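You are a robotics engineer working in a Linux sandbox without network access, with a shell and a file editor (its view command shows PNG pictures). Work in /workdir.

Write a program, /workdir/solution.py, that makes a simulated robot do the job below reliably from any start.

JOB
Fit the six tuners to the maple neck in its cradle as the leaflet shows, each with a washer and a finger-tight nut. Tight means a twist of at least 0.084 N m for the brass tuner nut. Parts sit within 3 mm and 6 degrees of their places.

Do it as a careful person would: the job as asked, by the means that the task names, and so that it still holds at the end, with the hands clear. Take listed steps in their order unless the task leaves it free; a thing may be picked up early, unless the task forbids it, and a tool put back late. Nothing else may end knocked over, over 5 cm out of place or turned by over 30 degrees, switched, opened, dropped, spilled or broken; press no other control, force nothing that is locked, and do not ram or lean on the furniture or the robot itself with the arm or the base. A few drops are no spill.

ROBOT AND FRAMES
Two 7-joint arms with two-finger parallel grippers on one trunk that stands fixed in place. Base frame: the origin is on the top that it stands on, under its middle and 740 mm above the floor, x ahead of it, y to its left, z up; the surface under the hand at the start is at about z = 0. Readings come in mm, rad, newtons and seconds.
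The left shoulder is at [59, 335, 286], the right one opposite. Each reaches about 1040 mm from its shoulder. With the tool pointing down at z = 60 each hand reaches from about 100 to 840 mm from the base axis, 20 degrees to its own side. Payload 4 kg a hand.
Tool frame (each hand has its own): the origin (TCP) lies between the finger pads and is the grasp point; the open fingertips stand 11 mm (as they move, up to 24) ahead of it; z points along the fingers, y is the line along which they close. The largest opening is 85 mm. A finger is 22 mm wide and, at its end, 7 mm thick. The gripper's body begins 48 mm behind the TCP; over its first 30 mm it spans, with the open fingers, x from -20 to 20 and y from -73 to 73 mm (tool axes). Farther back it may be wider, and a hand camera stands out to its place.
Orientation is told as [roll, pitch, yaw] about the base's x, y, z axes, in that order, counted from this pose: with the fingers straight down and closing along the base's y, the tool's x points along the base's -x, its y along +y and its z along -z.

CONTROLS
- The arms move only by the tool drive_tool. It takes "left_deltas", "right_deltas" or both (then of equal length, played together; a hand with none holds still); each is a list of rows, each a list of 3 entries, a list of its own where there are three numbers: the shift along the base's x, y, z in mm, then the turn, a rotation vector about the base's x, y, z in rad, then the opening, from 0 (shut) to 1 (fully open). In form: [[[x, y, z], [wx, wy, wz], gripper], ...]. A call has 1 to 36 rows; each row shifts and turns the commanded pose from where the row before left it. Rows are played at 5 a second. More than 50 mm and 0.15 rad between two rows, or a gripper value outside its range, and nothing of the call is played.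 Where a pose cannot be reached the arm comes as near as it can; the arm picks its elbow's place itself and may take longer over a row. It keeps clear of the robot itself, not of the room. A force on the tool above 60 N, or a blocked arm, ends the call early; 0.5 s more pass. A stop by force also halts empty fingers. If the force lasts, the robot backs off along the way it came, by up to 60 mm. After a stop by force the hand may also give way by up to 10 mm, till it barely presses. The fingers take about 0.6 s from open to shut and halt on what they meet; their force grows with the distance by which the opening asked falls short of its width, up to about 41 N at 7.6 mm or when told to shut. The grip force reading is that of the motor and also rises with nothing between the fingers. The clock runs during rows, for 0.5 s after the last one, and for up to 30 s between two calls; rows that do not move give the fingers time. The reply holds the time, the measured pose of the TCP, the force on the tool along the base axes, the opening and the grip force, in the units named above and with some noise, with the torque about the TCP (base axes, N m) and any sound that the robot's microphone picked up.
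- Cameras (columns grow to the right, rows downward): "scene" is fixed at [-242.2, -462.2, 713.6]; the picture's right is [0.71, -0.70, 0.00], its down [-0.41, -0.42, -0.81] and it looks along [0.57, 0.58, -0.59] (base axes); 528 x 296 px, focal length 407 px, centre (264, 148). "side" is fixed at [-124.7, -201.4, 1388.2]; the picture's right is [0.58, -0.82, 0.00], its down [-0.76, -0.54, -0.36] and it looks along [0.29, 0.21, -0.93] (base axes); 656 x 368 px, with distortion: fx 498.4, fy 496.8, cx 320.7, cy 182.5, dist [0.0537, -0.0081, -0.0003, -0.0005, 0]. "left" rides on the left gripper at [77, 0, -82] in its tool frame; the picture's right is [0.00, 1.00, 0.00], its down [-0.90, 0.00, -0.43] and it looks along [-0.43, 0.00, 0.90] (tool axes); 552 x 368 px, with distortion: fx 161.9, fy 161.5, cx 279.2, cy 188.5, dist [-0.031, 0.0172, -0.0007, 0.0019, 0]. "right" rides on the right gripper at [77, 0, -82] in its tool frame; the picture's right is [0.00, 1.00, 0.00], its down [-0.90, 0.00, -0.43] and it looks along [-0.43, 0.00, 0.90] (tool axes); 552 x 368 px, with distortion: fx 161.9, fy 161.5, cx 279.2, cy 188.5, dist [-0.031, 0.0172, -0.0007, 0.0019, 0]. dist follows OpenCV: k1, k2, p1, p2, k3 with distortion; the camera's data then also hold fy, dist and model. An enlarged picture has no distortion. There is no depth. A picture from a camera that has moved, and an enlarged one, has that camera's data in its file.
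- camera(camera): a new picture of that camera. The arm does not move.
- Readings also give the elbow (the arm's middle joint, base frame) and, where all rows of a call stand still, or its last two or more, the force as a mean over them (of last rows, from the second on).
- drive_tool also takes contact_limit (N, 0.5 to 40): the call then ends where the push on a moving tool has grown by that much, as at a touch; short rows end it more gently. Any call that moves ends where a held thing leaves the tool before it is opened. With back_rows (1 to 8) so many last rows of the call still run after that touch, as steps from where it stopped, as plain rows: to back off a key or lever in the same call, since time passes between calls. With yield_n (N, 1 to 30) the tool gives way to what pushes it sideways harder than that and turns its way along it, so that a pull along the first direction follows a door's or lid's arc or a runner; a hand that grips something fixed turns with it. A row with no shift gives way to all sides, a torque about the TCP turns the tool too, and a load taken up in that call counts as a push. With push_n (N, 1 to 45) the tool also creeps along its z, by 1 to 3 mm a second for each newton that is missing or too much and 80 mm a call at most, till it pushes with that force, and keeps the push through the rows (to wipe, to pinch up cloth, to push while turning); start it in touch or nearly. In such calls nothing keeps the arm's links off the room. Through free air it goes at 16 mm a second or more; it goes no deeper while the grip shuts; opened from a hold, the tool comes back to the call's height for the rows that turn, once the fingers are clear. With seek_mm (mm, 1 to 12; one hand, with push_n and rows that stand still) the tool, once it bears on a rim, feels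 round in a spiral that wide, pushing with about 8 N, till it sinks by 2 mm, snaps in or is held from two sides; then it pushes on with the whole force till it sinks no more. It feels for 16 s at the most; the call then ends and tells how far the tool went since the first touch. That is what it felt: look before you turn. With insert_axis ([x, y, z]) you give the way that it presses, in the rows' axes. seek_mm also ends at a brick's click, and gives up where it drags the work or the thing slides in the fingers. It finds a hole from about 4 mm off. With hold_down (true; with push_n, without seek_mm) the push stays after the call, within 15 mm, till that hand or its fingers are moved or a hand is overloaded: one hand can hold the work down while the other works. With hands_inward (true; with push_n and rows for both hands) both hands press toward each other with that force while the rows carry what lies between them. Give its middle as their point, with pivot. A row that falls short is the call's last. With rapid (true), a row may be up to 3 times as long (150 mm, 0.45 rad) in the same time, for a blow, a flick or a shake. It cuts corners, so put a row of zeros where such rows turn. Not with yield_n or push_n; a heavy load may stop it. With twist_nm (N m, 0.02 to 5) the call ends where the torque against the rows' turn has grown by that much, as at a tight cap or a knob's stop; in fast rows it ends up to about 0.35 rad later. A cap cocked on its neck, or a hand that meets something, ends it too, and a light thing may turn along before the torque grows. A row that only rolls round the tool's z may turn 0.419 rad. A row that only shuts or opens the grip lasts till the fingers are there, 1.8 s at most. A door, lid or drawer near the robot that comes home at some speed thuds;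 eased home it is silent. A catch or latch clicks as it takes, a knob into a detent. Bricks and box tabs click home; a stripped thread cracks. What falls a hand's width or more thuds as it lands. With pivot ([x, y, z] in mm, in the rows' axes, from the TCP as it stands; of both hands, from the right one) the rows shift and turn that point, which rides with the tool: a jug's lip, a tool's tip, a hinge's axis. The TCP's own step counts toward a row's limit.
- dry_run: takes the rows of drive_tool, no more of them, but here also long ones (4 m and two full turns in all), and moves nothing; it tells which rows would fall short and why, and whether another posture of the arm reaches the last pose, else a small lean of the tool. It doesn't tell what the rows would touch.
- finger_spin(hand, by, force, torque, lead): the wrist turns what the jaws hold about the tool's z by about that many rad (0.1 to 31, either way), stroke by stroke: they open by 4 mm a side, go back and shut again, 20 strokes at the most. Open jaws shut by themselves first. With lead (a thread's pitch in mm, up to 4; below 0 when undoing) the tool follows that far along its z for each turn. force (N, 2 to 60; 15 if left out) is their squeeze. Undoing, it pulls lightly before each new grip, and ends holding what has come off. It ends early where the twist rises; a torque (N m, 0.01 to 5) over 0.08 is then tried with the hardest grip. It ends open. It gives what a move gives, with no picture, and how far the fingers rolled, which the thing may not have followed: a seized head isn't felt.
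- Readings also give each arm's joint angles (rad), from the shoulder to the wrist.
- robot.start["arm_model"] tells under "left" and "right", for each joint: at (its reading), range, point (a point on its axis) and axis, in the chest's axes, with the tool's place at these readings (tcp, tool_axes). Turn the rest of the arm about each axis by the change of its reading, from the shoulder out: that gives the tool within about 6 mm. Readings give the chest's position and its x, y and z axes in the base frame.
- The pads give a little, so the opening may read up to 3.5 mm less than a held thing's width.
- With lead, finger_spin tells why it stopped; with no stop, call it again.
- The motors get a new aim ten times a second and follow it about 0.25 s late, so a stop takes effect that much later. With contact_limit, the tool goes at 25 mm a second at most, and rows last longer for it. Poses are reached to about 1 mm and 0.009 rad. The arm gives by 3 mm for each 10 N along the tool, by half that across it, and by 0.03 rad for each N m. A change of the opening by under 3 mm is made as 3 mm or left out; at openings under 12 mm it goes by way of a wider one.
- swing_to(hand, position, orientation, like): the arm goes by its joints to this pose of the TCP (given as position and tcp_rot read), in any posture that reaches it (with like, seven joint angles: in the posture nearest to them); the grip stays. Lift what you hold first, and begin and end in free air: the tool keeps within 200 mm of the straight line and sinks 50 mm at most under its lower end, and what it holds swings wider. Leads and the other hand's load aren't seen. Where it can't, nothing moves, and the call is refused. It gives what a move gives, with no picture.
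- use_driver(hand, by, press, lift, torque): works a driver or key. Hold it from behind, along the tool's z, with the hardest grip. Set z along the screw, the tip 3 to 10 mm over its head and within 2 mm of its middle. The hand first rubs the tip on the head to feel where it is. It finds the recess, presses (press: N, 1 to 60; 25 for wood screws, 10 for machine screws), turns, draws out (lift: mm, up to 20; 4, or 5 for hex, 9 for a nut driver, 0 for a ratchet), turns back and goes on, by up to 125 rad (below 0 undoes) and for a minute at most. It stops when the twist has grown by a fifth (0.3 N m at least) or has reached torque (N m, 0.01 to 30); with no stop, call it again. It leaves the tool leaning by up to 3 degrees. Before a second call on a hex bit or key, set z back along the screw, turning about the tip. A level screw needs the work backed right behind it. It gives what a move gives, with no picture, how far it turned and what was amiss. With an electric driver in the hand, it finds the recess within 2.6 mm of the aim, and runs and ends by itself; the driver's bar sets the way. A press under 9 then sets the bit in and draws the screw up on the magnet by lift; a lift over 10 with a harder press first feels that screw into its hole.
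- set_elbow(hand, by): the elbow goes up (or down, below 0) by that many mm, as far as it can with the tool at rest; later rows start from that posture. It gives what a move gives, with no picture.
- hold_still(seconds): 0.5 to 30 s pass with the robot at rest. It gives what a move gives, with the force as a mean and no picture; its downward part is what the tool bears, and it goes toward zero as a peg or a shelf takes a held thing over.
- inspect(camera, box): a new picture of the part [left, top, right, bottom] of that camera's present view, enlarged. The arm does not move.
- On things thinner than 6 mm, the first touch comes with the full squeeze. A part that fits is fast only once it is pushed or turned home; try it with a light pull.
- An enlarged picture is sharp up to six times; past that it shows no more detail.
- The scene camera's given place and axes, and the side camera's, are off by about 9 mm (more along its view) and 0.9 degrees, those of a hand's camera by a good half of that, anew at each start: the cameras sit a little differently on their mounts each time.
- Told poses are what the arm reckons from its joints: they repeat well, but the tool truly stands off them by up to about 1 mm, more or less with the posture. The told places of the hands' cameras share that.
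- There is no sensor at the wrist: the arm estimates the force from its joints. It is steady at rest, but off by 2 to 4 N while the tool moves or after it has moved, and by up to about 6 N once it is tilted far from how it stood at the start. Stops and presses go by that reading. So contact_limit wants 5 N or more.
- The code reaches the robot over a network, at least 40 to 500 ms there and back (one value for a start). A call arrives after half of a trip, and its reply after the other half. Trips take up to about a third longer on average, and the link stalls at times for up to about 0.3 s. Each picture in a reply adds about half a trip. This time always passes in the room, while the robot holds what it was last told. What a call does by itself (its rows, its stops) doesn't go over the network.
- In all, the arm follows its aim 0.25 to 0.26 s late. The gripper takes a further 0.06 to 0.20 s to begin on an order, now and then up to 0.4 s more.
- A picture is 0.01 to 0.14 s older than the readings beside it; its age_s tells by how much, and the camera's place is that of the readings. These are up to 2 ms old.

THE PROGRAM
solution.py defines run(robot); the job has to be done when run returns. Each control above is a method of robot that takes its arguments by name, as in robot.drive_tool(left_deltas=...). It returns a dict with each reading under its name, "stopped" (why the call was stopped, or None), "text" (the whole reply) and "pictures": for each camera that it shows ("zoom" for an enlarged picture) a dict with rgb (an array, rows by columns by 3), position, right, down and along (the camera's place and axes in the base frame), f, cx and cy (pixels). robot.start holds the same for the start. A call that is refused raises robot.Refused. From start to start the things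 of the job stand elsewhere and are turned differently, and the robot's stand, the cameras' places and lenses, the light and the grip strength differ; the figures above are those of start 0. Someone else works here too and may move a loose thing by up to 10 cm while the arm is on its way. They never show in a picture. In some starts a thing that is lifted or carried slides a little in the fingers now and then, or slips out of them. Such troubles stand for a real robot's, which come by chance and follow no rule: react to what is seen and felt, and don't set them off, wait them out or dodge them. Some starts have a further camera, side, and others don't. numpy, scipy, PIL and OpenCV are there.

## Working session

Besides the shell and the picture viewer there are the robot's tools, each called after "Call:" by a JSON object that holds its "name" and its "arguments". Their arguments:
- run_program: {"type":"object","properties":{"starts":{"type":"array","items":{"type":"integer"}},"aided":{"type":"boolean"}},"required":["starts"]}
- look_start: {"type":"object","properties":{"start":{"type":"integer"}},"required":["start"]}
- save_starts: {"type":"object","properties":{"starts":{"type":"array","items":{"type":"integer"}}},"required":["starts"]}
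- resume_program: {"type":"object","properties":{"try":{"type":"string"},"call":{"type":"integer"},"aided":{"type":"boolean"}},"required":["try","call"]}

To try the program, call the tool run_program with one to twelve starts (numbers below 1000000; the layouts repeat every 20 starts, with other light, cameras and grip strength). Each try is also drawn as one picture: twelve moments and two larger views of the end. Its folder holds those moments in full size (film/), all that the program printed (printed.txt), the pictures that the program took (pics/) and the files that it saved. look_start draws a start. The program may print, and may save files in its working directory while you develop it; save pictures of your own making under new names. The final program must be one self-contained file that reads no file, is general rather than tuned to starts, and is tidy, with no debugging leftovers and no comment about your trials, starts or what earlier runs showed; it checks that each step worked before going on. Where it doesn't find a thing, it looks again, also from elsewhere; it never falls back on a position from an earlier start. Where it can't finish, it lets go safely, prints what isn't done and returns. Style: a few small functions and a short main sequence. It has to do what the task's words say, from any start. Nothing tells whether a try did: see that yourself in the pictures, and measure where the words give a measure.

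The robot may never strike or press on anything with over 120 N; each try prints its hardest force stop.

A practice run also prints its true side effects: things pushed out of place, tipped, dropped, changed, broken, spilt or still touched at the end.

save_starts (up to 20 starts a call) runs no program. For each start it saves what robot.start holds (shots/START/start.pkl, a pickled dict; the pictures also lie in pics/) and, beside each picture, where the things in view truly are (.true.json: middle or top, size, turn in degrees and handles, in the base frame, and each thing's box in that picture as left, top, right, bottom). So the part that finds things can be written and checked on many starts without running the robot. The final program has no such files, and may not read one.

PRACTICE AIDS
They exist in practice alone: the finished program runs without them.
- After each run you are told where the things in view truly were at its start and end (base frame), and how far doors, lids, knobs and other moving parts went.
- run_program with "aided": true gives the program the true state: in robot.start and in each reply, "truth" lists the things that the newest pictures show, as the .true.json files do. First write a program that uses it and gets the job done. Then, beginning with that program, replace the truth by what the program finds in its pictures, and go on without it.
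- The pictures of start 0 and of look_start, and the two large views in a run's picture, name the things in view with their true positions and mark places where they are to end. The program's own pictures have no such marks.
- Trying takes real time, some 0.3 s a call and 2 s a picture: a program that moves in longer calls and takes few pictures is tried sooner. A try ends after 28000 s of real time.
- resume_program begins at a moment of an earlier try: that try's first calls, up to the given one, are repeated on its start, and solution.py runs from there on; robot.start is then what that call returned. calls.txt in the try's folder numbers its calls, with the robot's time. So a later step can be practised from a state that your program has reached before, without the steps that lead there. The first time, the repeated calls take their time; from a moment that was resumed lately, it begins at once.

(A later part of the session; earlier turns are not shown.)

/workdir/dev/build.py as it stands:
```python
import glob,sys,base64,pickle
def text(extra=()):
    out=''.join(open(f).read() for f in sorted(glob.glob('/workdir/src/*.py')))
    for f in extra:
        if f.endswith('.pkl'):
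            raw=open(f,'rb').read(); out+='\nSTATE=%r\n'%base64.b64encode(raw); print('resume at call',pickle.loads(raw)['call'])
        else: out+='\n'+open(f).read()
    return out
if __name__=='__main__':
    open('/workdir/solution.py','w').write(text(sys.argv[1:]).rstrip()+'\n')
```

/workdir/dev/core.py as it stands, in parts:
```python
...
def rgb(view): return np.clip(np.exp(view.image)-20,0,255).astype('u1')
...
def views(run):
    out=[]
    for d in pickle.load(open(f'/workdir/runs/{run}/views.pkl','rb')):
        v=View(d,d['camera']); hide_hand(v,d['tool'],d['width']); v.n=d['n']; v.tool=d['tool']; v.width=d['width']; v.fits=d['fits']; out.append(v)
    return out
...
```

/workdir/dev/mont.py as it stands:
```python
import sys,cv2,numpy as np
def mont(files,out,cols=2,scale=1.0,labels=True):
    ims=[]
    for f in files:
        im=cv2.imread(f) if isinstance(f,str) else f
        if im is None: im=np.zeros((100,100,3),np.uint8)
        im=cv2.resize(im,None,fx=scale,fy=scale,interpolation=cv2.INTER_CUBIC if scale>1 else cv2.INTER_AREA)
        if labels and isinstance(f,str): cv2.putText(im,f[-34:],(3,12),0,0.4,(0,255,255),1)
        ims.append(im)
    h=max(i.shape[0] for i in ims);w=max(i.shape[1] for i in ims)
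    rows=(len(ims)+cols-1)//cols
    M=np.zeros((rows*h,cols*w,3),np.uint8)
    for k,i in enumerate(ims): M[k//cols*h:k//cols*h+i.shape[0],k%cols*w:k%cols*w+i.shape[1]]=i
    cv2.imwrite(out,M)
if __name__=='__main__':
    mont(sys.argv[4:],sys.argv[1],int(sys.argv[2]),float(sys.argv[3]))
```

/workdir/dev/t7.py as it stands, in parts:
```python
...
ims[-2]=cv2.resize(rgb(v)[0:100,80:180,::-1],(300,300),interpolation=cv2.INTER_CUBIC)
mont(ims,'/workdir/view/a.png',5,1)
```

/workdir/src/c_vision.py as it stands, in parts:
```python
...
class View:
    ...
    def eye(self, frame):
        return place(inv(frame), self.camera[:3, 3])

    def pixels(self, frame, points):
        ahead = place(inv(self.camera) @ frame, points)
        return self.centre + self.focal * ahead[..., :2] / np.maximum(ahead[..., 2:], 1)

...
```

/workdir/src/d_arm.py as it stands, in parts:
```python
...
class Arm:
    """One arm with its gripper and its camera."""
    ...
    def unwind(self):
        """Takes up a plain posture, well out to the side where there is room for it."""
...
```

Call:
{"name": "run_program", "arguments": {"starts": [1,4,5,7], "aided": true}}

```text
start 1: the program ran to its end; ended at 251 s after 127 calls; force stops 0; side effects: none; picture: runs/025_start1/film.png
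truly, at the start (base frame, mm): fretted maple neck middle [419.0, 314.0, 15.0], turned -89.0 degrees; bass side tuner middle [328.0, 489.0, 22.0], turned 105.0 degrees; tuner washer middle [284.0, 368.0, 21.0], turned -91.0 degrees; bass side tuner middle [318.0, 752.0, 22.0], turned 155.0 degrees; tuner washer middle [284.0, 328.0, 21.0], turned -91.0 degrees; bass side tuner middle [41.0, 733.0, 22.0], turned -78.0 degrees; tuner washer middle [284.0, 288.0, 21.0], turned -91.0 degrees; treble side tuner middle [164.0, 876.0, 22.0], turned 53.0 degrees; tuner washer middle [283.0, 248.0, 21.0], turned -91.0 degrees; treble side tuner middle [109.0, 633.0, 22.0], turned 178.0 degrees; tuner washer middle [283.0, 208.0, 21.0], turned -91.0 degrees; treble side tuner middle [338.0, 844.0, 22.0], turned -168.0 degrees; tuner washer middle [283.0, 168.0, 21.0], turned -91.0 degrees; brass tuner nut middle [326.0, 367.0, 23.0], turned -91.0 degrees; brass tuner nut middle [326.0, 327.0, 23.0], turned -91.0 degrees; brass tuner nut middle [326.0, 287.0, 23.0], turned -91.0 degrees
truly, at the end (base frame, mm): fretted maple neck middle [419.0, 314.0, 15.0], turned -89.0 degrees; bass side tuner middle [288.0, 546.0, 7.0], turned -101.0 degrees; tuner washer middle [284.0, 368.0, 21.0], turned -91.0 degrees; bass side tuner middle [312.0, 751.0, 22.0], turned -145.0 degrees; tuner washer middle [284.0, 328.0, 21.0], turned -91.0 degrees; bass side tuner middle [45.0, 725.0, 26.0], turned 43.0 degrees; tuner washer middle [284.0, 288.0, 21.0], turned -91.0 degrees; treble side tuner middle [189.0, 894.0, 11.0], turned -47.0 degrees; tuner washer middle [283.0, 248.0, 21.0], turned -91.0 degrees; treble side tuner middle [118.0, 646.0, 22.0], turned 159.0 degrees; tuner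 washer middle [283.0, 208.0, 21.0], turned -91.0 degrees; treble side tuner middle [343.0, 826.0, 22.0], turned 169.0 degrees; tuner washer middle [283.0, 168.0, 21.0], turned -91.0 degrees; brass tuner nut middle [326.0, 367.0, 23.0], turned -91.0 degrees; brass tuner nut middle [326.0, 327.0, 23.0], turned -91.0 degrees; brass tuner nut middle [326.0, 287.0, 23.0], turned -91.0 degrees
   pick 0.70 [0.33 0.72 0.   1.53 0.   0.  ]
   pick 0.78 [-1.21 -0.35  0.   -0.25  0.    0.  ]
#71 drive_tool {'left_deltas': 5} t 155.5 ('l', [129.0, 593.4, 124.9], [0.089, 0.213, -1.599], 'F', [-2.3, -0.7, -0.4], 'T', [0.07, -0.26, 0.03], 'w', 39.7, 0.0) ['left hand out of reach, approached as far as the arm can: row 4 (row 4: joint 4 at its end (1 is at the shoulder); short by 11.0 mm and 0.07 rad)']
   pick 0.73 [ 1.14 -0.39  0.   -0.1   0.    0.  ]
   pick 0.69 [-0.49  0.8   0.   -0.53  0.    0.  ]
   pick 0.75 [-1.16 -0.2   0.    0.1   0.    0.  ]
   pick 0.76 [ 0.64 -0.26  0.   -0.52  0.    0.  ]
saved dropped call 114
#127 camera {'camera': 'scene'} t None ['taken']
real 97 calls 127

start 4: the program ran to its end; ended at 197 s after 115 calls; force stops 0; side effects: none; picture: runs/025_start4/film.png
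truly, at the start (base frame, mm): fretted maple neck middle [412.0, 358.0, 15.0], turned -90.0 degrees; bass side tuner middle [299.0, 538.0, 22.0], turned 24.0 degrees; tuner washer middle [292.0, 377.0, 21.0], turned -89.0 degrees; bass side tuner middle [362.0, 841.0, 22.0], turned 20.0 degrees; tuner washer middle [292.0, 337.0, 21.0], turned -89.0 degrees; bass side tuner middle [382.0, 762.0, 22.0], turned -104.0 degrees; tuner washer middle [293.0, 297.0, 21.0], turned -89.0 degrees; treble side tuner middle [266.0, 852.0, 22.0], turned -105.0 degrees; tuner washer middle [294.0, 257.0, 21.0], turned -89.0 degrees; treble side tuner middle [22.0, 659.0, 22.0], turned -53.0 degrees; tuner washer middle [294.0, 217.0, 21.0], turned -89.0 degrees; treble side tuner middle [24.0, 750.0, 22.0], turned -20.0 degrees; tuner washer middle [295.0, 177.0, 21.0], turned -89.0 degrees; brass tuner nut middle [334.0, 378.0, 23.0], turned -89.0 degrees; brass tuner nut middle [334.0, 338.0, 23.0], turned -89.0 degrees; brass tuner nut middle [335.0, 298.0, 23.0], turned -89.0 degrees
truly, at the end (base frame, mm): fretted maple neck middle [412.0, 358.0, 15.0], turned -90.0 degrees; bass side tuner middle [300.0, 497.0, 11.0], turned 68.0 degrees; tuner washer middle [292.0, 377.0, 21.0], turned -89.0 degrees; bass side tuner middle [311.0, 856.0, 22.0], turned 63.0 degrees; tuner washer middle [292.0, 337.0, 21.0], turned -89.0 degrees; bass side tuner middle [382.0, 734.0, 22.0], turned -113.0 degrees; tuner washer middle [293.0, 297.0, 21.0], turned -89.0 degrees; treble side tuner middle [315.0, 905.0, 13.0], turned 52.0 degrees; tuner washer middle [294.0, 257.0, 21.0], turned -89.0 degrees; treble side tuner middle [-55.0, 691.0, 13.0], turned 150.0 degrees; tuner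 washer middle [294.0, 217.0, 21.0], turned -89.0 degrees; treble side tuner middle [17.0, 739.0, 22.0], turned -7.0 degrees; tuner washer middle [295.0, 177.0, 21.0], turned -89.0 degrees; brass tuner nut middle [334.0, 378.0, 23.0], turned -89.0 degrees; brass tuner nut middle [334.0, 338.0, 23.0], turned -89.0 degrees; brass tuner nut middle [335.0, 298.0, 23.0], turned -89.0 degrees
   pick 0.65 [0.17 0.84 0.   0.24 0.   0.  ]
   pick 0.70 [ 2.09 -0.69  0.    1.08  0.    0.  ]
#60 drive_tool REFUSED row 1 steps farther than a row can; nothing moved
row 1 steps farther than a row can; nothing moved
   pick 0.63 [-0.4  -0.71  0.   -0.18  0.    0.  ]
   pick 0.70 [0.57 0.98 0.   0.44 0.   0.  ]
   pick 0.68 [1.92 0.33 0.   0.65 0.   0.  ]
   pick 0.69 [ 1.98  0.98  0.   -0.13  0.    0.  ]
saved dropped call 103
#115 camera {'camera': 'scene'} t None ['taken']
real 84 calls 115

start 5: the program ran to its end; ended at 176 s after 85 calls; force stops 0; side effects: none; picture: runs/025_start5/film.png
truly, at the start (base frame, mm): fretted maple neck middle [462.0, -28.0, 15.0], turned -90.0 degrees; bass side tuner middle [153.0, 285.0, 22.0], turned 166.0 degrees; tuner washer middle [336.0, 93.0, 21.0], turned -91.0 degrees; bass side tuner middle [204.0, 554.0, 22.0], turned -8.0 degrees; tuner washer middle [335.0, 53.0, 21.0], turned -91.0 degrees; bass side tuner middle [380.0, 168.0, 22.0], turned -85.0 degrees; tuner washer middle [335.0, 13.0, 21.0], turned -91.0 degrees; treble side tuner middle [264.0, 569.0, 22.0], turned 22.0 degrees; tuner washer middle [334.0, -27.0, 21.0], turned -91.0 degrees; treble side tuner middle [278.0, 414.0, 22.0], turned 7.0 degrees; tuner washer middle [333.0, -67.0, 21.0], turned -91.0 degrees; treble side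 tuner middle [333.0, 428.0, 22.0], turned 180.0 degrees; tuner washer middle [333.0, -107.0, 21.0], turned -91.0 degrees; brass tuner nut middle [378.0, 92.0, 23.0], turned -91.0 degrees; brass tuner nut middle [377.0, 52.0, 23.0], turned -91.0 degrees; brass tuner nut middle [377.0, 12.0, 23.0], turned -91.0 degrees
truly, at the end (base frame, mm): fretted maple neck middle [463.0, -28.0, 15.0], turned -90.0 degrees; bass side tuner middle [153.0, 285.0, 22.0], turned 166.0 degrees; tuner washer middle [331.0, 72.0, 13.0], turned 57.0 degrees; bass side tuner middle [204.0, 554.0, 22.0], turned -8.0 degrees; tuner washer middle [335.0, 53.0, 21.0], turned -91.0 degrees; bass side tuner middle [347.0, 138.0, 29.0], turned 25.0 degrees; tuner washer middle [335.0, 13.0, 21.0], turned -91.0 degrees; treble side tuner middle [319.0, 656.0, 7.0], turned -23.0 degrees; tuner washer middle [334.0, -27.0, 21.0], turned -91.0 degrees; treble side tuner middle [278.0, 414.0, 22.0], turned 7.0 degrees; tuner washer middle [333.0, -67.0, 21.0], turned -91.0 degrees; treble side tuner middle [397.0, 431.0, 11.0], turned 4.0 degrees; tuner washer middle [333.0, -107.0, 21.0], turned -91.0 degrees; brass tuner nut middle [378.0, 92.0, 23.0], turned -91.0 degrees; brass tuner nut middle [377.0, 52.0, 23.0], turned -91.0 degrees; brass tuner nut middle [377.0, 12.0, 23.0], turned -91.0 degrees
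   pick 0.72 [0.32 0.14 0.   1.05 0.   0.  ]
   pick 0.70 [-0.04 -0.11  0.    0.36  0.    0.  ]
   pick 0.69 [ 0.18 -0.47  0.   -0.36  0.    0.  ]
saved dropped call 78
#85 camera {'camera': 'scene'} t None ['taken']
real 76 calls 85

start 7: the program ran to its end; ended at 328 s after 139 calls; force stops 0; side effects: none; picture: runs/025_start7/film.png
truly, at the start (base frame, mm): fretted maple neck middle [471.0, -26.0, 15.0], turned -89.0 degrees; bass side tuner middle [376.0, 180.0, 22.0], turned 4.0 degrees; tuner washer middle [340.0, 61.0, 21.0], turned -90.0 degrees; bass side tuner middle [118.0, 232.0, 22.0], turned 117.0 degrees; tuner washer middle [340.0, 21.0, 21.0], turned -90.0 degrees; bass side tuner middle [430.0, 475.0, 22.0], turned 11.0 degrees; tuner washer middle [340.0, -19.0, 21.0], turned -90.0 degrees; treble side tuner middle [210.0, 396.0, 22.0], turned -174.0 degrees; tuner washer middle [340.0, -59.0, 21.0], turned -90.0 degrees; treble side tuner middle [386.0, 324.0, 22.0], turned 104.0 degrees; tuner washer middle [340.0, -99.0, 21.0], turned -90.0 degrees; treble side tuner middle [272.0, 511.0, 22.0], turned 0.0 degrees; tuner washer middle [340.0, -139.0, 21.0], turned -90.0 degrees; brass tuner nut middle [382.0, 61.0, 23.0], turned -90.0 degrees; brass tuner nut middle [382.0, 21.0, 23.0], turned -90.0 degrees; brass tuner nut middle [382.0, -19.0, 23.0], turned -90.0 degrees
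truly, at the end (base frame, mm): fretted maple neck middle [471.0, -26.0, 15.0], turned -89.0 degrees; bass side tuner middle [344.0, 155.0, 11.0], turned 174.0 degrees; tuner washer middle [340.0, 61.0, 21.0], turned -90.0 degrees; bass side tuner middle [118.0, 232.0, 22.0], turned 117.0 degrees; tuner washer middle [340.0, 21.0, 21.0], turned -90.0 degrees; bass side tuner middle [472.0, 451.0, 7.0], turned -42.0 degrees; tuner washer middle [340.0, -19.0, 21.0], turned -90.0 degrees; treble side tuner middle [210.0, 396.0, 22.0], turned -174.0 degrees; tuner washer middle [340.0, -59.0, 21.0], turned -90.0 degrees; treble side tuner middle [372.0, 334.0, 22.0], turned 127.0 degrees; tuner washer middle [340.0, -99.0, 21.0], turned -90.0 degrees; treble side tuner middle [324.0, 574.0, 24.0], turned -21.0 degrees; tuner washer middle [340.0, -139.0, 21.0], turned -90.0 degrees; brass tuner nut middle [382.0, 61.0, 23.0], turned -90.0 degrees; brass tuner nut middle [382.0, 21.0, 23.0], turned -90.0 degrees; brass tuner nut middle [382.0, -19.0, 23.0], turned -90.0 degrees
UNWIND [3.039, -0.504, 2.421, 2.101, 0.504, 0.717, -2.599]
    [-1.361, 0.466, 0.052, 1.503, -0.023, 1.169, 0.023] 0.5000038456808148
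   pick 0.71 [ 1.32  1.24  0.   -0.16  0.    0.  ]
   pick 0.73 [ 1.3  -1.52  0.    0.37  0.    0.  ]
#109 drive_tool REFUSED row 1 steps farther than a row can; nothing moved
row 1 steps farther than a row can; nothing moved
   pick 0.69 [-0.08  1.52  0.   -0.14  0.    0.  ]
   pick 0.74 [1.7  0.74 0.   0.38 0.   0.  ]
saved dropped call 132
#139 camera {'camera': 'scene'} t None ['taken']
real 137 calls 139
```

```bash
cd /workdir
cat > dev/t12.py <<'E'
from core import *
ims=[]
for s,n0 in((1,114),(4,103),(5,78),(7,132)):
    run=f'025_start{s}'
    C=pickle.load(open(f'/workdir/runs/{run}/calls.pkl','rb')); seen={}
    for n,k,r in C[n0:]:
        for t in r.get('truth') or []:
            if 'side tuner' in t['name'] and t['tilt']>5: seen[tuple(t['centre'])]=t
    V=[v for v in views(run) if v.n>n0]
    for c,t in seen.items():
        print(s,t['name'][:4],c,t['yaw'],t['tilt'],t['foot_top_z'])
        v=min(V,key=lambda v:norm(v.pixels(np.eye(4),c)-[276,150])); u=v.pixels(np.eye(4),c).astype(int)
        im=np.pad(rgb(v)[...,::-1],((90,90),(90,90),(0,0)))[u[1]+20:u[1]+160,u[0]+20:u[0]+160]
        im=cv2.resize(im,None,fx=2.2,fy=2.2,interpolation=cv2.INTER_CUBIC); cv2.putText(im,f'{s} z{c[2]} t{t["tilt"]}',(3,14),0,.5,(0,255,255),1); ims.append(im)
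mont(ims,'/workdir/view/a.png',5,1)
E
cd dev && python3 t12.py | cut -c1-150
```

```text
1 bass (288.0, 546.0, 7.0) -101.0 107 [-14.0, 28.0]
1 bass (45.0, 725.0, 26.0) 43.0 90 [0.0, 53.0]
1 treb (189.0, 894.0, 11.0) -47.0 100 [-6.0, 27.0]
4 bass (300.0, 497.0, 11.0) 68.0 90 [-4.0, 27.0]
4 treb (315.0, 905.0, 13.0) 52.0 90 [0.0, 26.0]
4 treb (-55.0, 691.0, 13.0) 150.0 90 [0.0, 26.0]
5 bass (347.0, 138.0, 29.0) 25.0 81 [0.0, 59.0]
5 treb (319.0, 656.0, 7.0) -23.0 107 [-14.0, 28.0]
5 treb (397.0, 431.0, 11.0) 4.0 100 [-6.0, 27.0]
7 bass (344.0, 155.0, 11.0) 174.0 90 [-4.0, 27.0]
7 bass (472.0, 451.0, 7.0) -42.0 107 [-14.0, 28.0]
7 treb (324.0, 574.0, 24.0) -21.0 100 [-6.0, 54.0]Traceback (most recent call last):
  File "/workdir/dev/t12.py", line 14, in <module>
    im=cv2.resize(im,None,fx=2.2,fy=2.2,interpolation=cv2.INTER_CUBIC); cv2.putText(im,f'{s} z{c[2]} t{t["tilt"]}',(3,14),0,.5,(0,255,255),1); ims.append(im)
cv2.error: OpenCV(4.12.0) /io/opencv/modules/imgproc/src/resize.cpp:4208: error: (-215:Assertion failed) !ssize.empty() in function 'resize'
```

View /workdir/view/a.png

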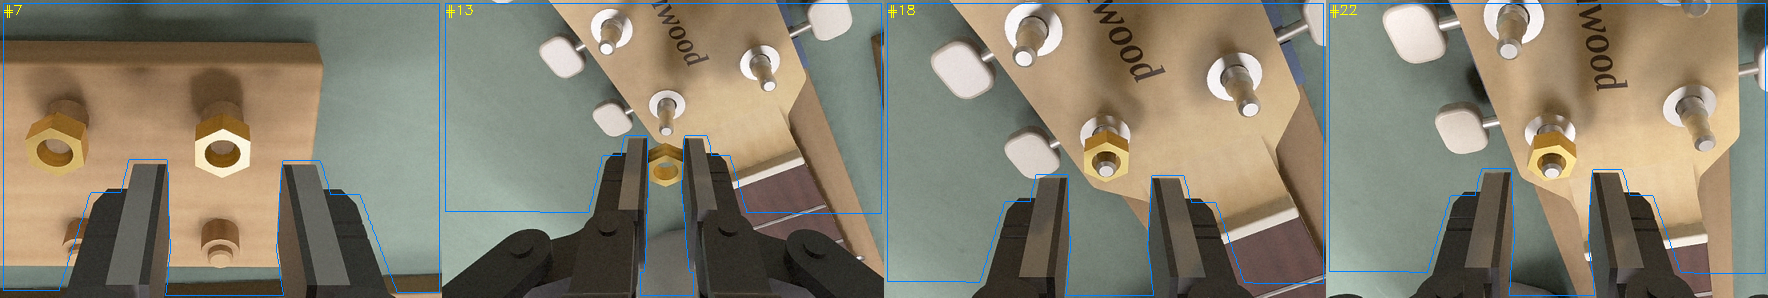

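```bash
cd /workdir; ls; wc -l src/*.py dev/*.py; cat src/a_head.py src/b_shapes.py
```

```text
dev
pics
runs
shots
solution.py
src
start0
view
   56 src/a_head.py
  137 src/b_shapes.py
  123 src/c_vision.py
  221 src/d_arm.py
   94 src/e_bench.py
   72 src/f_find.py
  115 src/g_tuners.py
  110 src/h_neck.py
  214 src/i_rings.py
   10 dev/build.py
    9 dev/calls.py
   30 dev/core.py
   13 dev/e1.py
    8 dev/e2.py
    5 dev/e3.py
   28 dev/e4.py
   22 dev/e5.py
   27 dev/e6.py
   31 dev/e7.py
   34 dev/fing.py
   45 dev/fitlib.py
   32 dev/geo.py
   63 dev/hooks.py
   13 dev/logview.py
   12 dev/m1.py
   40 dev/m2.py
   16 dev/mont.py
   60 dev/nestfit.py
    6 dev/show.py
   24 dev/t1.py
   30 dev/t10.py
   13 dev/t11.py
   15 dev/t12.py
   27 dev/t2.py
   32 dev/t3.py
    8 dev/t4.py
   20 dev/t5.py
   13 dev/t6.py
   30 dev/t7.py
   40 dev/t8.py
    9 dev/t9.py
   59 dev/xlib.py
 1966 total
"""Fits six tuners to a guitar neck: tuners into the nest, neck over the posts, washers, nuts.

Lengths are in mm, angles in rad, and poses are 4 x 4 matrices in the base frame. Things are found
by laying the edges of their shapes over the pictures of the hand cameras.
"""
import itertools
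from collections import namedtuple

import cv2
import numpy as np
from numpy.linalg import inv, norm
from scipy import fft, ndimage
from scipy.spatial.transform import Rotation

DEG = np.pi / 180
UP = np.array([0., 0., 1.])


class Trouble(Exception):
    """A step did not work out."""


# ---------------------------------------------------------------- poses

def pose(x=0., y=0., z=0., yaw=0., pitch=0., roll=0.):
    matrix = np.eye(4)
    matrix[:3, :3] = Rotation.from_euler('xyz', [roll, pitch, yaw]).as_matrix()
    matrix[:3, 3] = x, y, z
    return matrix


def place(frame, points):
    return np.asarray(points, float) @ frame[:3, :3].T + frame[:3, 3]


def moved(frame, by):
    return pose(*by) @ frame


def yaw_of(frame):
    return np.arctan2(-frame[0, 1], frame[1, 1])


def turn_between(a, b):
    return Rotation.from_matrix(b[:3, :3] @ a[:3, :3].T).as_rotvec()


def lean(frame):
    """The angle between a pose's z axis and the vertical."""
    return np.arccos(np.clip(frame[2, 2], -1, 1))


def apart(a, b):
    """Distance between two poses, seen from above."""
    return norm(a[:2, 3] - b[:2, 3])


# ---------------------------------------------------------------- shapes
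# A shape takes the eye's place in its own frame and gives its edges: pairs of close points.

def line(*corners, step=2.5):
    edges = []
    for a, b in zip(np.array(corners[:-1], float), np.array(corners[1:], float)):
        count = max(1, round(norm(b - a) / step))
        at = a + np.outer((np.arange(count) + 1) / (count + 1), b - a)
        edges.append(np.stack([at, at + .1 * (b - a) / norm(b - a)], 1))
    return np.concatenate(edges)


def flat(corners, z, step=2.5):
    return line(*[(x, y, z) for x, y in corners], step=step)


def ring(x, y, z, radius, count=16, stretch=1., squareness=2.):
    angle = (np.arange(count)[:, None] + [.5, .51]) * 2 * np.pi / count
    cos, sin = np.cos(angle), np.sin(angle)
    radius = radius / (abs(cos) ** squareness + abs(sin) ** squareness) ** (1 / squareness)
    return np.stack([x + radius * cos, y + stretch * radius * sin, z + 0 * angle], -1)


def rod(a, b, radius, eye):
    side = np.cross(np.subtract(b, a), eye - a)
    side *= radius / norm(side)
    return np.concatenate([line(a + side, b + side), line(a - side, b - side)])


def slab(x, y, low, high, radius, bevel=0., stretch=1., squareness=2.):
    """Points on a rounded, upright solid."""
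    layers = (low, radius - bevel), (low + bevel, radius), (high - bevel, radius), (high, radius - bevel)
    return np.concatenate([ring(x, y, z, size, 48, stretch, squareness)[:, 0] for z, size in layers])


def silhouette(points, eye, step=2.5):
    """The outline of a convex solid."""
    ahead = points.mean(0) - eye
    seen = (points - eye) @ np.linalg.svd(ahead[None])[2][1:].T / ((points - eye) @ ahead)[:, None]
    hull = cv2.convexHull(np.float32(1e5 * seen), returnPoints=False).ravel()
    corners = points[np.r_[hull, hull[0]]]
    run = np.r_[0, np.cumsum(norm(np.diff(corners, axis=0), axis=1))]
    at = np.arange(step / 2, run[-1], step)[:, None] + [0, .1]
    return np.stack([np.interp(at, run, column) for column in corners.T], -1)


def both_sides(edges, axis):
    return np.concatenate([edges, edges * np.where(np.arange(3) == axis, -1, 1)])


def finger_shape(eye):
    """The open fingers and the palm, in the tool frame."""
    side = [(10.93, y, z) for y, z in ((44.3, 0), (44.3, -27.03), (49.54, -27.03), (49.54, 7.23), (44.3, 7.23))]
    return both_sides(np.concatenate([
        line(*side[:2], step=4), line(*side[1:3], step=1.3), line(*side[2:4], step=3), line(*side[3:], step=1.7),
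        line((7.6, 55.77, -16), (7.6, 55.77, -26)),
        line((-10.93, 42.85, 4), (-10.93, 42.85, -26), step=3),
        line((6, 42.85, 10.4), (-6, 42.85, 10.4), step=3),
        line((10.15, 8, -49.17), (10.15, 14.5, -49.17), step=1.1)]), 1)


def nest_shape(eye):
    """The top of the blue nest; the origin is at its middle."""
    corners = [(0, -67.5), (43, -67.5)]
    for y in (-42, 0, 42):
        corners += [(43, y - 7.9), (35.5, y - 7.9), (35.5, y - 11), (12.5, y - 11), (12.5, y + 11),
                    (35.5, y + 11), (35.5, y - 1.1), (43, y - 1.1)]
    return both_sides(flat(corners + [(43, 69.5), (0, 69.5)], 0, 5), 0)


TREBLE, BASS = 1, -1  # the side of the post that the shaft lies on
SEATS = {(side, row): pose(-22 * side, 1.5 + 42 * row, -6, np.pi * (side == TREBLE))
         for side in (TREBLE, BASS) for row in (-1, 0, 1)}  # the tuners' poses in the nest
KEY = slab(35.2, 6, 3.1, 7.9, 8.83, .8, 1.205, 3.1)
HOUSING = slab(2, 1.5, 0, 11, 10.8, 1.3, .972, 20)
LID = flat([(12.2, -8.9), (12.2, 11.9), (-7.4, 11.9), (-7.4, -8.9), (12.2, -8.9)], 11, 3.5)
KNOB = slab(0, 0, 42.6, 44.7, 3, 1)


def tuner_body(side):
    """Key, shaft and housing; the origin is under the post and x points to the key."""
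    def shape(eye):
        eye = eye * [1, side, 1]
        return np.concatenate([silhouette(KEY, eye), silhouette(HOUSING, eye, 6), LID,
                               rod((15, 6, 5.6), (26, 6, 5.6), 2.25, eye)]) * [1, side, 1]
    return shape


def post_shape(eye):
    return np.concatenate([silhouette(KNOB, eye, 1.7), ring(0, 0, 44.7, 2, 8), rod((0, 0, 26), (0, 0, 33), 4, eye)])


def tuner_shape(side):
    def shape(eye):
        return np.concatenate([tuner_body(side)(eye), post_shape(eye), rod((0, 0, 13), (0, 0, 21), 4.5, eye)])
    return shape


HOLES = [(x, y) for y in (-42, 0, 42) for x in (-22, 22)]


def head_shape(eye):
    """The face of the headstock; the origin is amid the holes and y points to the tip."""
    outline = flat([(28, -68), (37, -59), (36.7, 2), (39, 73), (29, 81), (-12, 71), (-39, 61),
                    (-36.7, 2), (-37, -59), (-28, -68)], 0, 8)
    return np.concatenate([outline] + [ring(x, y, 0, 5.1, 12) for x, y in HOLES])


def posts_shape(eye):
    """The headstock with the posts through it."""
    feet = [np.array([x, y, -25.]) for x, y in HOLES]
    return np.concatenate([head_shape(eye)[:-6 * 12]] + [post_shape(eye - foot) + foot for foot in feet])


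def neck_shape(eye):
    sides = both_sides(line((21.5, -92, 14), (27.5, -537, 14), step=10), 0)
    dots = [ring(0, y, 14, 3, 8) for y in (-175.5, -234.5, -287, -334)]
    return np.concatenate([head_shape(eye), sides] + dots)


WASHER = slab(0, 0, -1.6, 0, 8)  # the origin is on the top face, as for the nut
NUT = np.array([(7.5 * np.cos(a), 7.5 * np.sin(a), z) for z in (0, -6) for a in np.arange(7) * 60 * DEG])


def washer_shape(eye):
    return np.concatenate([silhouette(WASHER, eye, 1.8), ring(0, 0, 0, 4.35)])


def nut_shape(eye):
    return np.concatenate([silhouette(NUT, eye, 2.5), line(*NUT[:7]), ring(0, 0, 0, 4.35)])


def rack_shape(eye):
    """The six washers and six nuts on their pegs; the origin is amid them."""
    pegs = itertools.product(((-21, 0, 8), (21, 4.4, 6.9)), range(-100, 101, 40))
    return np.concatenate([ring(x, y, z, radius, 10) for (x, z, rim), y in pegs for radius in (rim, 4.35)])
```

```bash
cd /workdir; cat src/c_vision.py src/d_arm.py
```

```text
# ---------------------------------------------------------------- seeing

FAINT = .05  # an edge this steep, in log brightness per pixel, counts half
Sighting = namedtuple('Sighting', 'score pose shape')


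def score_of(sighting):
    return sighting.score


def camera_pose(picture):
    matrix = pose(*picture['position'])
    axes = np.column_stack([picture['right'], picture['down'], picture['along']])
    matrix[:3, :3] = Rotation.from_matrix(axes).as_matrix()
    return matrix


class View:
    """An undistorted picture with the pose of its camera."""

    def __init__(self, picture, camera):
        self.camera = camera
        self.focal, self.centre = picture['f'], np.array([picture['cx'], picture['cy']]) - .5
        self.image = np.log(picture['rgb'].astype(np.float32) + 20)
        self.free = np.pad(np.ones(np.subtract(self.image.shape[:2], 6), np.uint8), 3)

    def hide(self, frame, *spans):
        """Leaves out what lies behind a box."""
        corners = self.pixels(frame, list(itertools.product(*spans))).astype(np.int32)
        cv2.fillConvexPoly(self.free, cv2.convexHull(corners), 0)

    def eye(self, frame):
        return place(inv(frame), self.camera[:3, 3])

    def pixels(self, frame, points):
        ahead = place(inv(self.camera) @ frame, points)
        return self.centre + self.focal * ahead[..., :2] / np.maximum(ahead[..., 2:], 1)

    def shows(self, pixels):
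        cells = np.clip(pixels, 0, np.subtract(self.free.shape[::-1], 1)).astype(int)
        return self.free[cells[..., 1], cells[..., 0]] > 0

    def colours(self, pixels):
        return cv2.remap(self.image, pixels.astype(np.float32), None, cv2.INTER_LINEAR,
                         borderMode=cv2.BORDER_REPLICATE)


def edge_field(view, frame, ticks):
    """Edges on the frame's xy plane, as complex numbers of twice their normal's angle."""
    fine = np.add.outer(ticks, np.array([-.25, .25]) * (ticks[1] - ticks[0])).ravel()
    pixels = view.pixels(frame, np.stack(np.meshgrid(fine, fine, 0.), -1)[:, :, 0])
    image = cv2.resize(view.colours(pixels), (len(ticks),) * 2, interpolation=cv2.INTER_AREA)
    slope = (cv2.Sobel(image, -1, 1, 0) + 1j * cv2.Sobel(image, -1, 0, 1)) / 8
    field = (slope ** 2).sum(2) * view.shows(pixels[::2, ::2])
    return ndimage.gaussian_filter(field / (abs(field) + FAINT ** 2), .7).astype(np.complex64)


def search(view, guesses, frame, reach, count=1):
    """Slides each guess (shape, pose) over the frame's xy plane; gives the best matches."""
    eye, outlines = view.eye(frame), []
    grain = max(.7, min(1.3, reach / 25))
    for shape, guess in guesses:
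        edges = place(inv(frame) @ guess, shape(view.eye(guess)))
        outlines.append((eye + (edges - eye) * eye[2] / (eye[2] - edges[..., 2:]))[..., :2])
    size = fft.next_fast_len(2 * int((reach + max(abs(o).max() for o in outlines)) / grain) + 4)
    ticks = (np.arange(size) - size // 2) * grain
    field = fft.fft2(edge_field(view, frame, ticks))
    best, winner = np.zeros((size, size)), np.zeros((size, size), int)
    for index, outline in enumerate(outlines):
        stamp = np.zeros((size, size), np.complex64)
        cells = np.round(outline[:, 0] / grain).astype(int)
        normal = (outline[:, 1] - outline[:, 0]) @ [1j, -1]
        np.add.at(stamp, (cells[:, 1], cells[:, 0]), (normal / abs(normal)) ** 2 / len(cells))
        score = fft.ifft2(field * fft.fft2(stamp).conj()).real
        winner[score > best] = index
        best = np.maximum(best, score)
    best[np.hypot(*np.meshgrid(ticks, ticks)) > reach] = 0
    rows, columns = np.nonzero((best == ndimage.maximum_filter(best, int(12 / grain))) & (best > 0))
    found = []
    for i in np.argsort(-best[rows, columns])[:count]:
        shape, guess = guesses[winner[rows[i], columns[i]]]
        shift = frame[:3, :2] @ ticks[[columns[i], rows[i]]]
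        found.append(Sighting(best[rows[i], columns[i]], moved(guess, shift), shape))
    return found


def nearby_edges(view, pixels, blur):
    """For each edge of a shape: its normal, the way to the picture's edge and how clear that is."""
    along = pixels[:, 1] - pixels[:, 0]
    along /= norm(along, axis=1, keepdims=True) + 1e-9
    normal = along[:, ::-1] * [-1, 1]
    steps = np.arange(-np.ceil(3 * blur) - 1, np.ceil(3 * blur) + 1.1, .5)
    across = pixels[:, :1] + normal[:, None] * steps[:, None]
    profiles = np.array([view.colours(across + k * along[:, None]) for k in (-1.5, 0, 1.5)])
    slope = ((profiles[:, :, 2:] - profiles[:, :, :-2]).mean(0) ** 2).sum(2)
    askew = ((profiles[2] - profiles[0])[:, 2:-2] ** 2).sum(2)
    peak = (slope[:, 1:-1] >= slope[:, :-2]) & (slope[:, 1:-1] > slope[:, 2:])
    strength = slope[:, 1:-1] / (slope[:, 1:-1] + askew / 4 + FAINT ** 2)
    weight = peak * strength ** 2 * np.exp(-.5 * (steps[2:-2] / blur) ** 2)
    offset = weight @ steps[2:-2] / (weight.sum(1) + 1e-9)
    return normal, offset, weight.max(1) * view.shows(pixels[:, 0])


def fit(view, shape, start, spread, slack=1.5):
    """Refines a pose; spread tells how far x, y, z, yaw, pitch and roll may be off."""
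    change, probes = np.zeros(6), np.diag([.1, .1, .1, .001, .001, .001])
    middle = place(start, shape(view.eye(start))[:, 0].mean(0))
    scale = view.focal / norm(middle - view.camera[:3, 3])
    sharp = max(1., .2 * scale)
    for blur in np.r_[np.geomspace(max(slack * scale, sharp), sharp, 8), [sharp] * 3]:
        frame = start @ pose(*change)
        edges = shape(view.eye(frame))
        pixels = view.pixels(frame, edges)
        normal, offset, weight = nearby_edges(view, pixels, blur)
        shifts = [view.pixels(start @ pose(*change + p), edges[:, 0]) - pixels[:, 0] for p in probes]
        slopes = (np.array(shifts) * normal).sum(2).T / probes.diagonal() * spread
        weighted = slopes.T * weight / blur ** 2
        change = spread * np.linalg.solve(weighted @ slopes + np.eye(6), weighted @ (
            offset + slopes @ (change / np.maximum(spread, 1e-9))))
    score = weight.sum() / max(view.shows(pixels[:, 0]).sum(), .6 * len(weight))
    return Sighting(score, start @ pose(*change), shape)


# ---------------------------------------------------------------- the arms

FULL = 85.      # widest opening
WRIST = 310.    # the wrist joint lies this far behind the TCP
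CRUISE = 112.   # a TCP this high clears everything on the mat
FLIP = pose(pitch=np.pi)
HEADINGS = np.arange(24) * 15 * DEG
HULL = np.array([  # balls round the hand: x, y, z, radius
    (0, 30, -45, 22), (0, -30, -45, 22), (0, 0, -90, 45), (84, 0, -92, 32),
    (35, 0, -165, 55), (0, 0, -230, 50), (0, 0, -300, 55)], float)


def fingertips(width):
    """How far the fingertips lie ahead of the TCP."""
    return np.sqrt(56.5 ** 2 - (width / 2 - 5.5) ** 2) - 32.5


def tool(tip, heading, tilt=0., width=11.):
    """The pose with the fingertips at tip. The camera looks along heading; tilt leans the wrist that way."""
    return pose(*tip, heading, tilt) @ FLIP @ pose(z=-fingertips(width))


def tilt_of(frame):
    upright = pose(yaw=-yaw_of(frame)) @ frame
    return np.arctan2(-upright[0, 2], -upright[2, 2])


def straight(a, b, stride=40.):
    shift, turn = b[:3, 3] - a[:3, 3], turn_between(a, b)
    count = int(max(norm(shift) / stride, norm(turn) / .13)) + 1
    path = []
    for share in np.arange(1, count + 1) / count:
        path.append(moved(a, share * shift))
        path[-1][:3, :3] = Rotation.from_rotvec(share * turn).as_matrix() @ a[:3, :3]
    return path


def hide_hand(view, hand, width):
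    gap, tip = width / 2, fingertips(width)
    for side in (-1, 1):
        view.hide(hand, (-11.5, 11.5), (side * gap, side * (gap + 7.5)), (tip - 3, tip - 38))
        view.hide(hand, (-9, 9), (side * (gap + 1), side * (gap + 14)), (tip - 11, tip - 45))
        view.hide(hand, (-14, 14), (side * (gap + 1), side * 70), (tip - 42, -70))
    view.hide(hand, (-20, 20), (-70, 70), (-48, -70))


class Arm:
    """One arm with its gripper and its camera."""

    def __init__(self, bench, side):
        self.bench, self.side, start = bench, side, bench.robot.start
        joints = start['arm_model'][side]['point']
        self.shoulder = np.add(start['chest position'], [*joints[0][:2], joints[1][2]])
        self.lens = start['pictures'][side]
        self.mount = inv(self.pose) @ camera_pose(self.lens)
        self.aim, self.opening = self.pose, FULL
        self.outward = np.sign(self.shoulder[1])

    def reading(self, name):
        return self.bench.readings[f'{self.side}_{name}']

    @property
    def pose(self):
        return pose(*self.reading('position'), *self.reading('tcp_rot')[::-1]) @ FLIP

    @property
    def width(self):
        return self.reading('gripper_width')

    def rows(self, path):
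        return [[list(b[:3, 3] - a[:3, 3]), list(turn_between(a, b)), self.opening / FULL]
                for a, b in zip([self.aim] + path, path)]

    def polar(self, frame):
        """The wrist's distance and bearing from the foot, the height, the heading off that bearing, the tilt."""
        x, y, _ = place(frame, (0, 0, -WRIST)) - self.shoulder
        bearing = np.arctan2(y, x)
        return np.array([np.hypot(x, y), bearing, frame[2, 3],
                         (yaw_of(frame) - bearing) % (2 * np.pi), tilt_of(frame)])

    def unpolar(self, distance, bearing, height, heading, tilt):
        frame = pose(yaw=bearing + heading, pitch=tilt) @ FLIP
        wrist = self.shoulder[:2] + distance * np.array([np.cos(bearing), np.sin(bearing)])
        return moved(frame, (*wrist + WRIST * frame[:2, 2], height))

    def strain(self, frame):
        """By how many mm a pose is out of reach or too near to something; 0 if it is fine."""
        distance, _, _, heading, _ = self.polar(frame)
        reach = norm(place(frame, (0, 0, -WRIST)) - self.shoulder)
        twisted = 100 * (abs(heading - np.pi) - 165 * DEG)
        gaps = self.bench.gaps(place(frame, HULL[:, :3])) - HULL[:, 3]
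        return sum(max(0, over) for over in (252 - reach, reach - 720, 170 - distance, twisted, -gaps.min()))

    def arc(self, a, b, height, bulge):
        """A way from a to b that goes round the arm's foot, at height or above."""
        a, b = (self.polar(moved(end, UP * max(0, height - end[2, 3]))) for end in (a, b))
        half = min(abs(b[1] - a[1]) / 2, 1.3)
        for count in itertools.count(1):
            path = []
            for share in np.linspace(0, 1, count + 1):
                at = a + share * (b - a)
                chord = at[0] * np.cos(half) / np.cos((2 * share - 1) * half)
                at[0] = max(chord, min(a[0], b[0], 260)) + bulge * np.sin(np.pi * share)
                path.append(self.unpolar(*at))
            if all(norm((v - u)[:3, 3]) < 45 and norm(turn_between(u, v)) < .14 for u, v in zip(path, path[1:])):
                return path

    def way(self, start, goal):
        """A way up, over everything and down to goal."""
        arcs = (self.arc(start, goal, height, bulge) for height in (CRUISE, 200, 280) for bulge in (0, 90))
        arc = min(arcs, key=lambda arc: max(map(self.strain, arc)))
        return straight(start, arc[0]) + arc[1:] + straight(arc[-1], goal)

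    def may_reach(self, *stops):
        return not any(self.strain(stop) or self.strain(moved(stop, UP * max(0, CRUISE - stop[2, 3])))
                       for stop in stops)

    def reaches(self, *stops, then=()):
        """Whether the hand can travel to these poses in turn; the robot is asked, too."""
        if not self.may_reach(*stops):
            return False
        self.bench.use(self)
        ways = [self.way(a, b) for a, b in zip((self.aim, *stops), stops)] + [then]
        path = [step for way in ways for step in way[::-(len(way) * len(ways) // 34 + 1)][::-1]]
        try:
            reply = self.bench.robot.dry_run(**{f'{self.side}_deltas': self.rows(path)})
        except self.bench.robot.Refused:
            return False
        return not any('short' in name for name in reply)

    def travel(self, goal):
        """Goes up, over everything and down to goal; straight there if that is nearly overhead."""
        if self.miss(moved(goal, UP * (self.aim - goal)[2, 3])) > 6:
            above = moved(goal, UP * max(0, CRUISE - goal[2, 3]))
            self.drive(self.way(self.aim, above))
            if self.wound_up() or self.miss(above) > 6:
                self.unwind()
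                self.drive(self.way(self.aim, above))
            if self.miss(above) > 12:
                raise Trouble(f'the {self.side} hand did not get to its place')
        if self.miss(goal) > 1.4:
            self.move(goal)

    def wound_up(self):
        """Whether one of the joints that roll is getting near its end."""
        return (np.abs(self.reading('joint angles')[:5:2]) > (2.5, 2, 2)).any()

    def unwind(self):
        """Takes up a plain posture, well out to the side where there is room for it."""
        bearing = self.outward * 80 * DEG
        spot = self.unpolar(480, bearing, 230, np.pi, 0)
        print('UNWIND', self.reading('joint angles'))
        self.drive(self.way(self.aim, spot))
        self.bench.readings = self.bench.robot.swing_to(
            hand=self.side, position=list(spot[:3, 3]), orientation=[0, 0, yaw_of(spot)],
            like=[-bearing, .46, 0, 1.5, 0, 1.2, 0])
        self.aim = spot
        print('   ', self.reading('joint angles'), self.miss(spot))

    def miss(self, goal):
        """How far the hand is off a pose; 0.01 rad count as 1 mm."""
        return max(norm((goal - self.pose)[:3, 3]), 100 * norm(turn_between(self.pose, goal)))

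    def move(self, goal, stride=40.):
        self.drive(straight(self.aim, goal, stride))
        self.settle(goal)

    def settle(self, goal):
        """Makes up for a small lag; a large one means that the arm was held up."""
        if self.miss(goal) > 12:
            raise Trouble(f'the {self.side} hand did not get to its place')
        if self.miss(goal) > 1.4:
            self.aim = self.pose
            self.drive(straight(self.aim, goal))

    def drive(self, path, **options):
        return self.bench.drive({self: path}, **options)

    def feel(self, goal, limit=7):
        """Goes slowly to goal, or till it meets something; gives how far short of goal it ends."""
        self.drive(straight(self.aim, goal, 1.4), contact_limit=limit)
        return norm((self.pose - goal)[:3, 3])

    def grip(self, opening):
        self.opening = opening
        self.drive([self.aim])

    def view(self, point, size):
        """An enlarged picture that shows size mm round point."""
        camera, lens = self.pose @ self.mount, self.lens
        ahead = place(inv(camera), point)
        frame = np.array(lens['rgb'].shape[1::-1])
        half = np.clip(lens['f'] * size / 2 / ahead[2] / frame[1], 1 / 12, 1 / 2) * frame
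        middle = np.clip(lens['f'] * ahead[:2] / ahead[2] + (lens['cx'], lens['cy']), half, frame - half)
        view = View(self.picture([*middle - half, *middle + half]), camera)
        hide_hand(view, self.pose, self.width)
        return view

    def picture(self, box):
        return self.bench.robot.inspect(camera=self.side, box=[int(b) for b in box])['pictures']['zoom']

    def calibrate(self):
        """Finds how the camera truly sits, from the look of the open fingers."""
        x, y = self.lens['cx'], self.lens['cy']
        view = View(self.picture([x - 135, y - 1, x + 135, y + 179]), np.eye(4))
        to_camera = inv(self.mount)

        def shape(eye):
            return place(to_camera, finger_shape(eye))

        starts = [search(view, [(shape, pose(z=z))], pose(z=95), 14)[0] for z in range(-24, 26, 2)]
        best = max((fit(view, shape, start.pose, np.array([4, 4, 4, .012, .012, .012]), 2)
                    for start in sorted(starts, key=score_of)[-6:]), key=score_of)
        if best.score > .75:
            self.mount = self.mount @ inv(best.pose)
        return best.score > .75

    def park(self, distance=330.):
        self.travel(self.unpolar(distance, self.outward * 65 * DEG, 230, np.pi, 0))
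```

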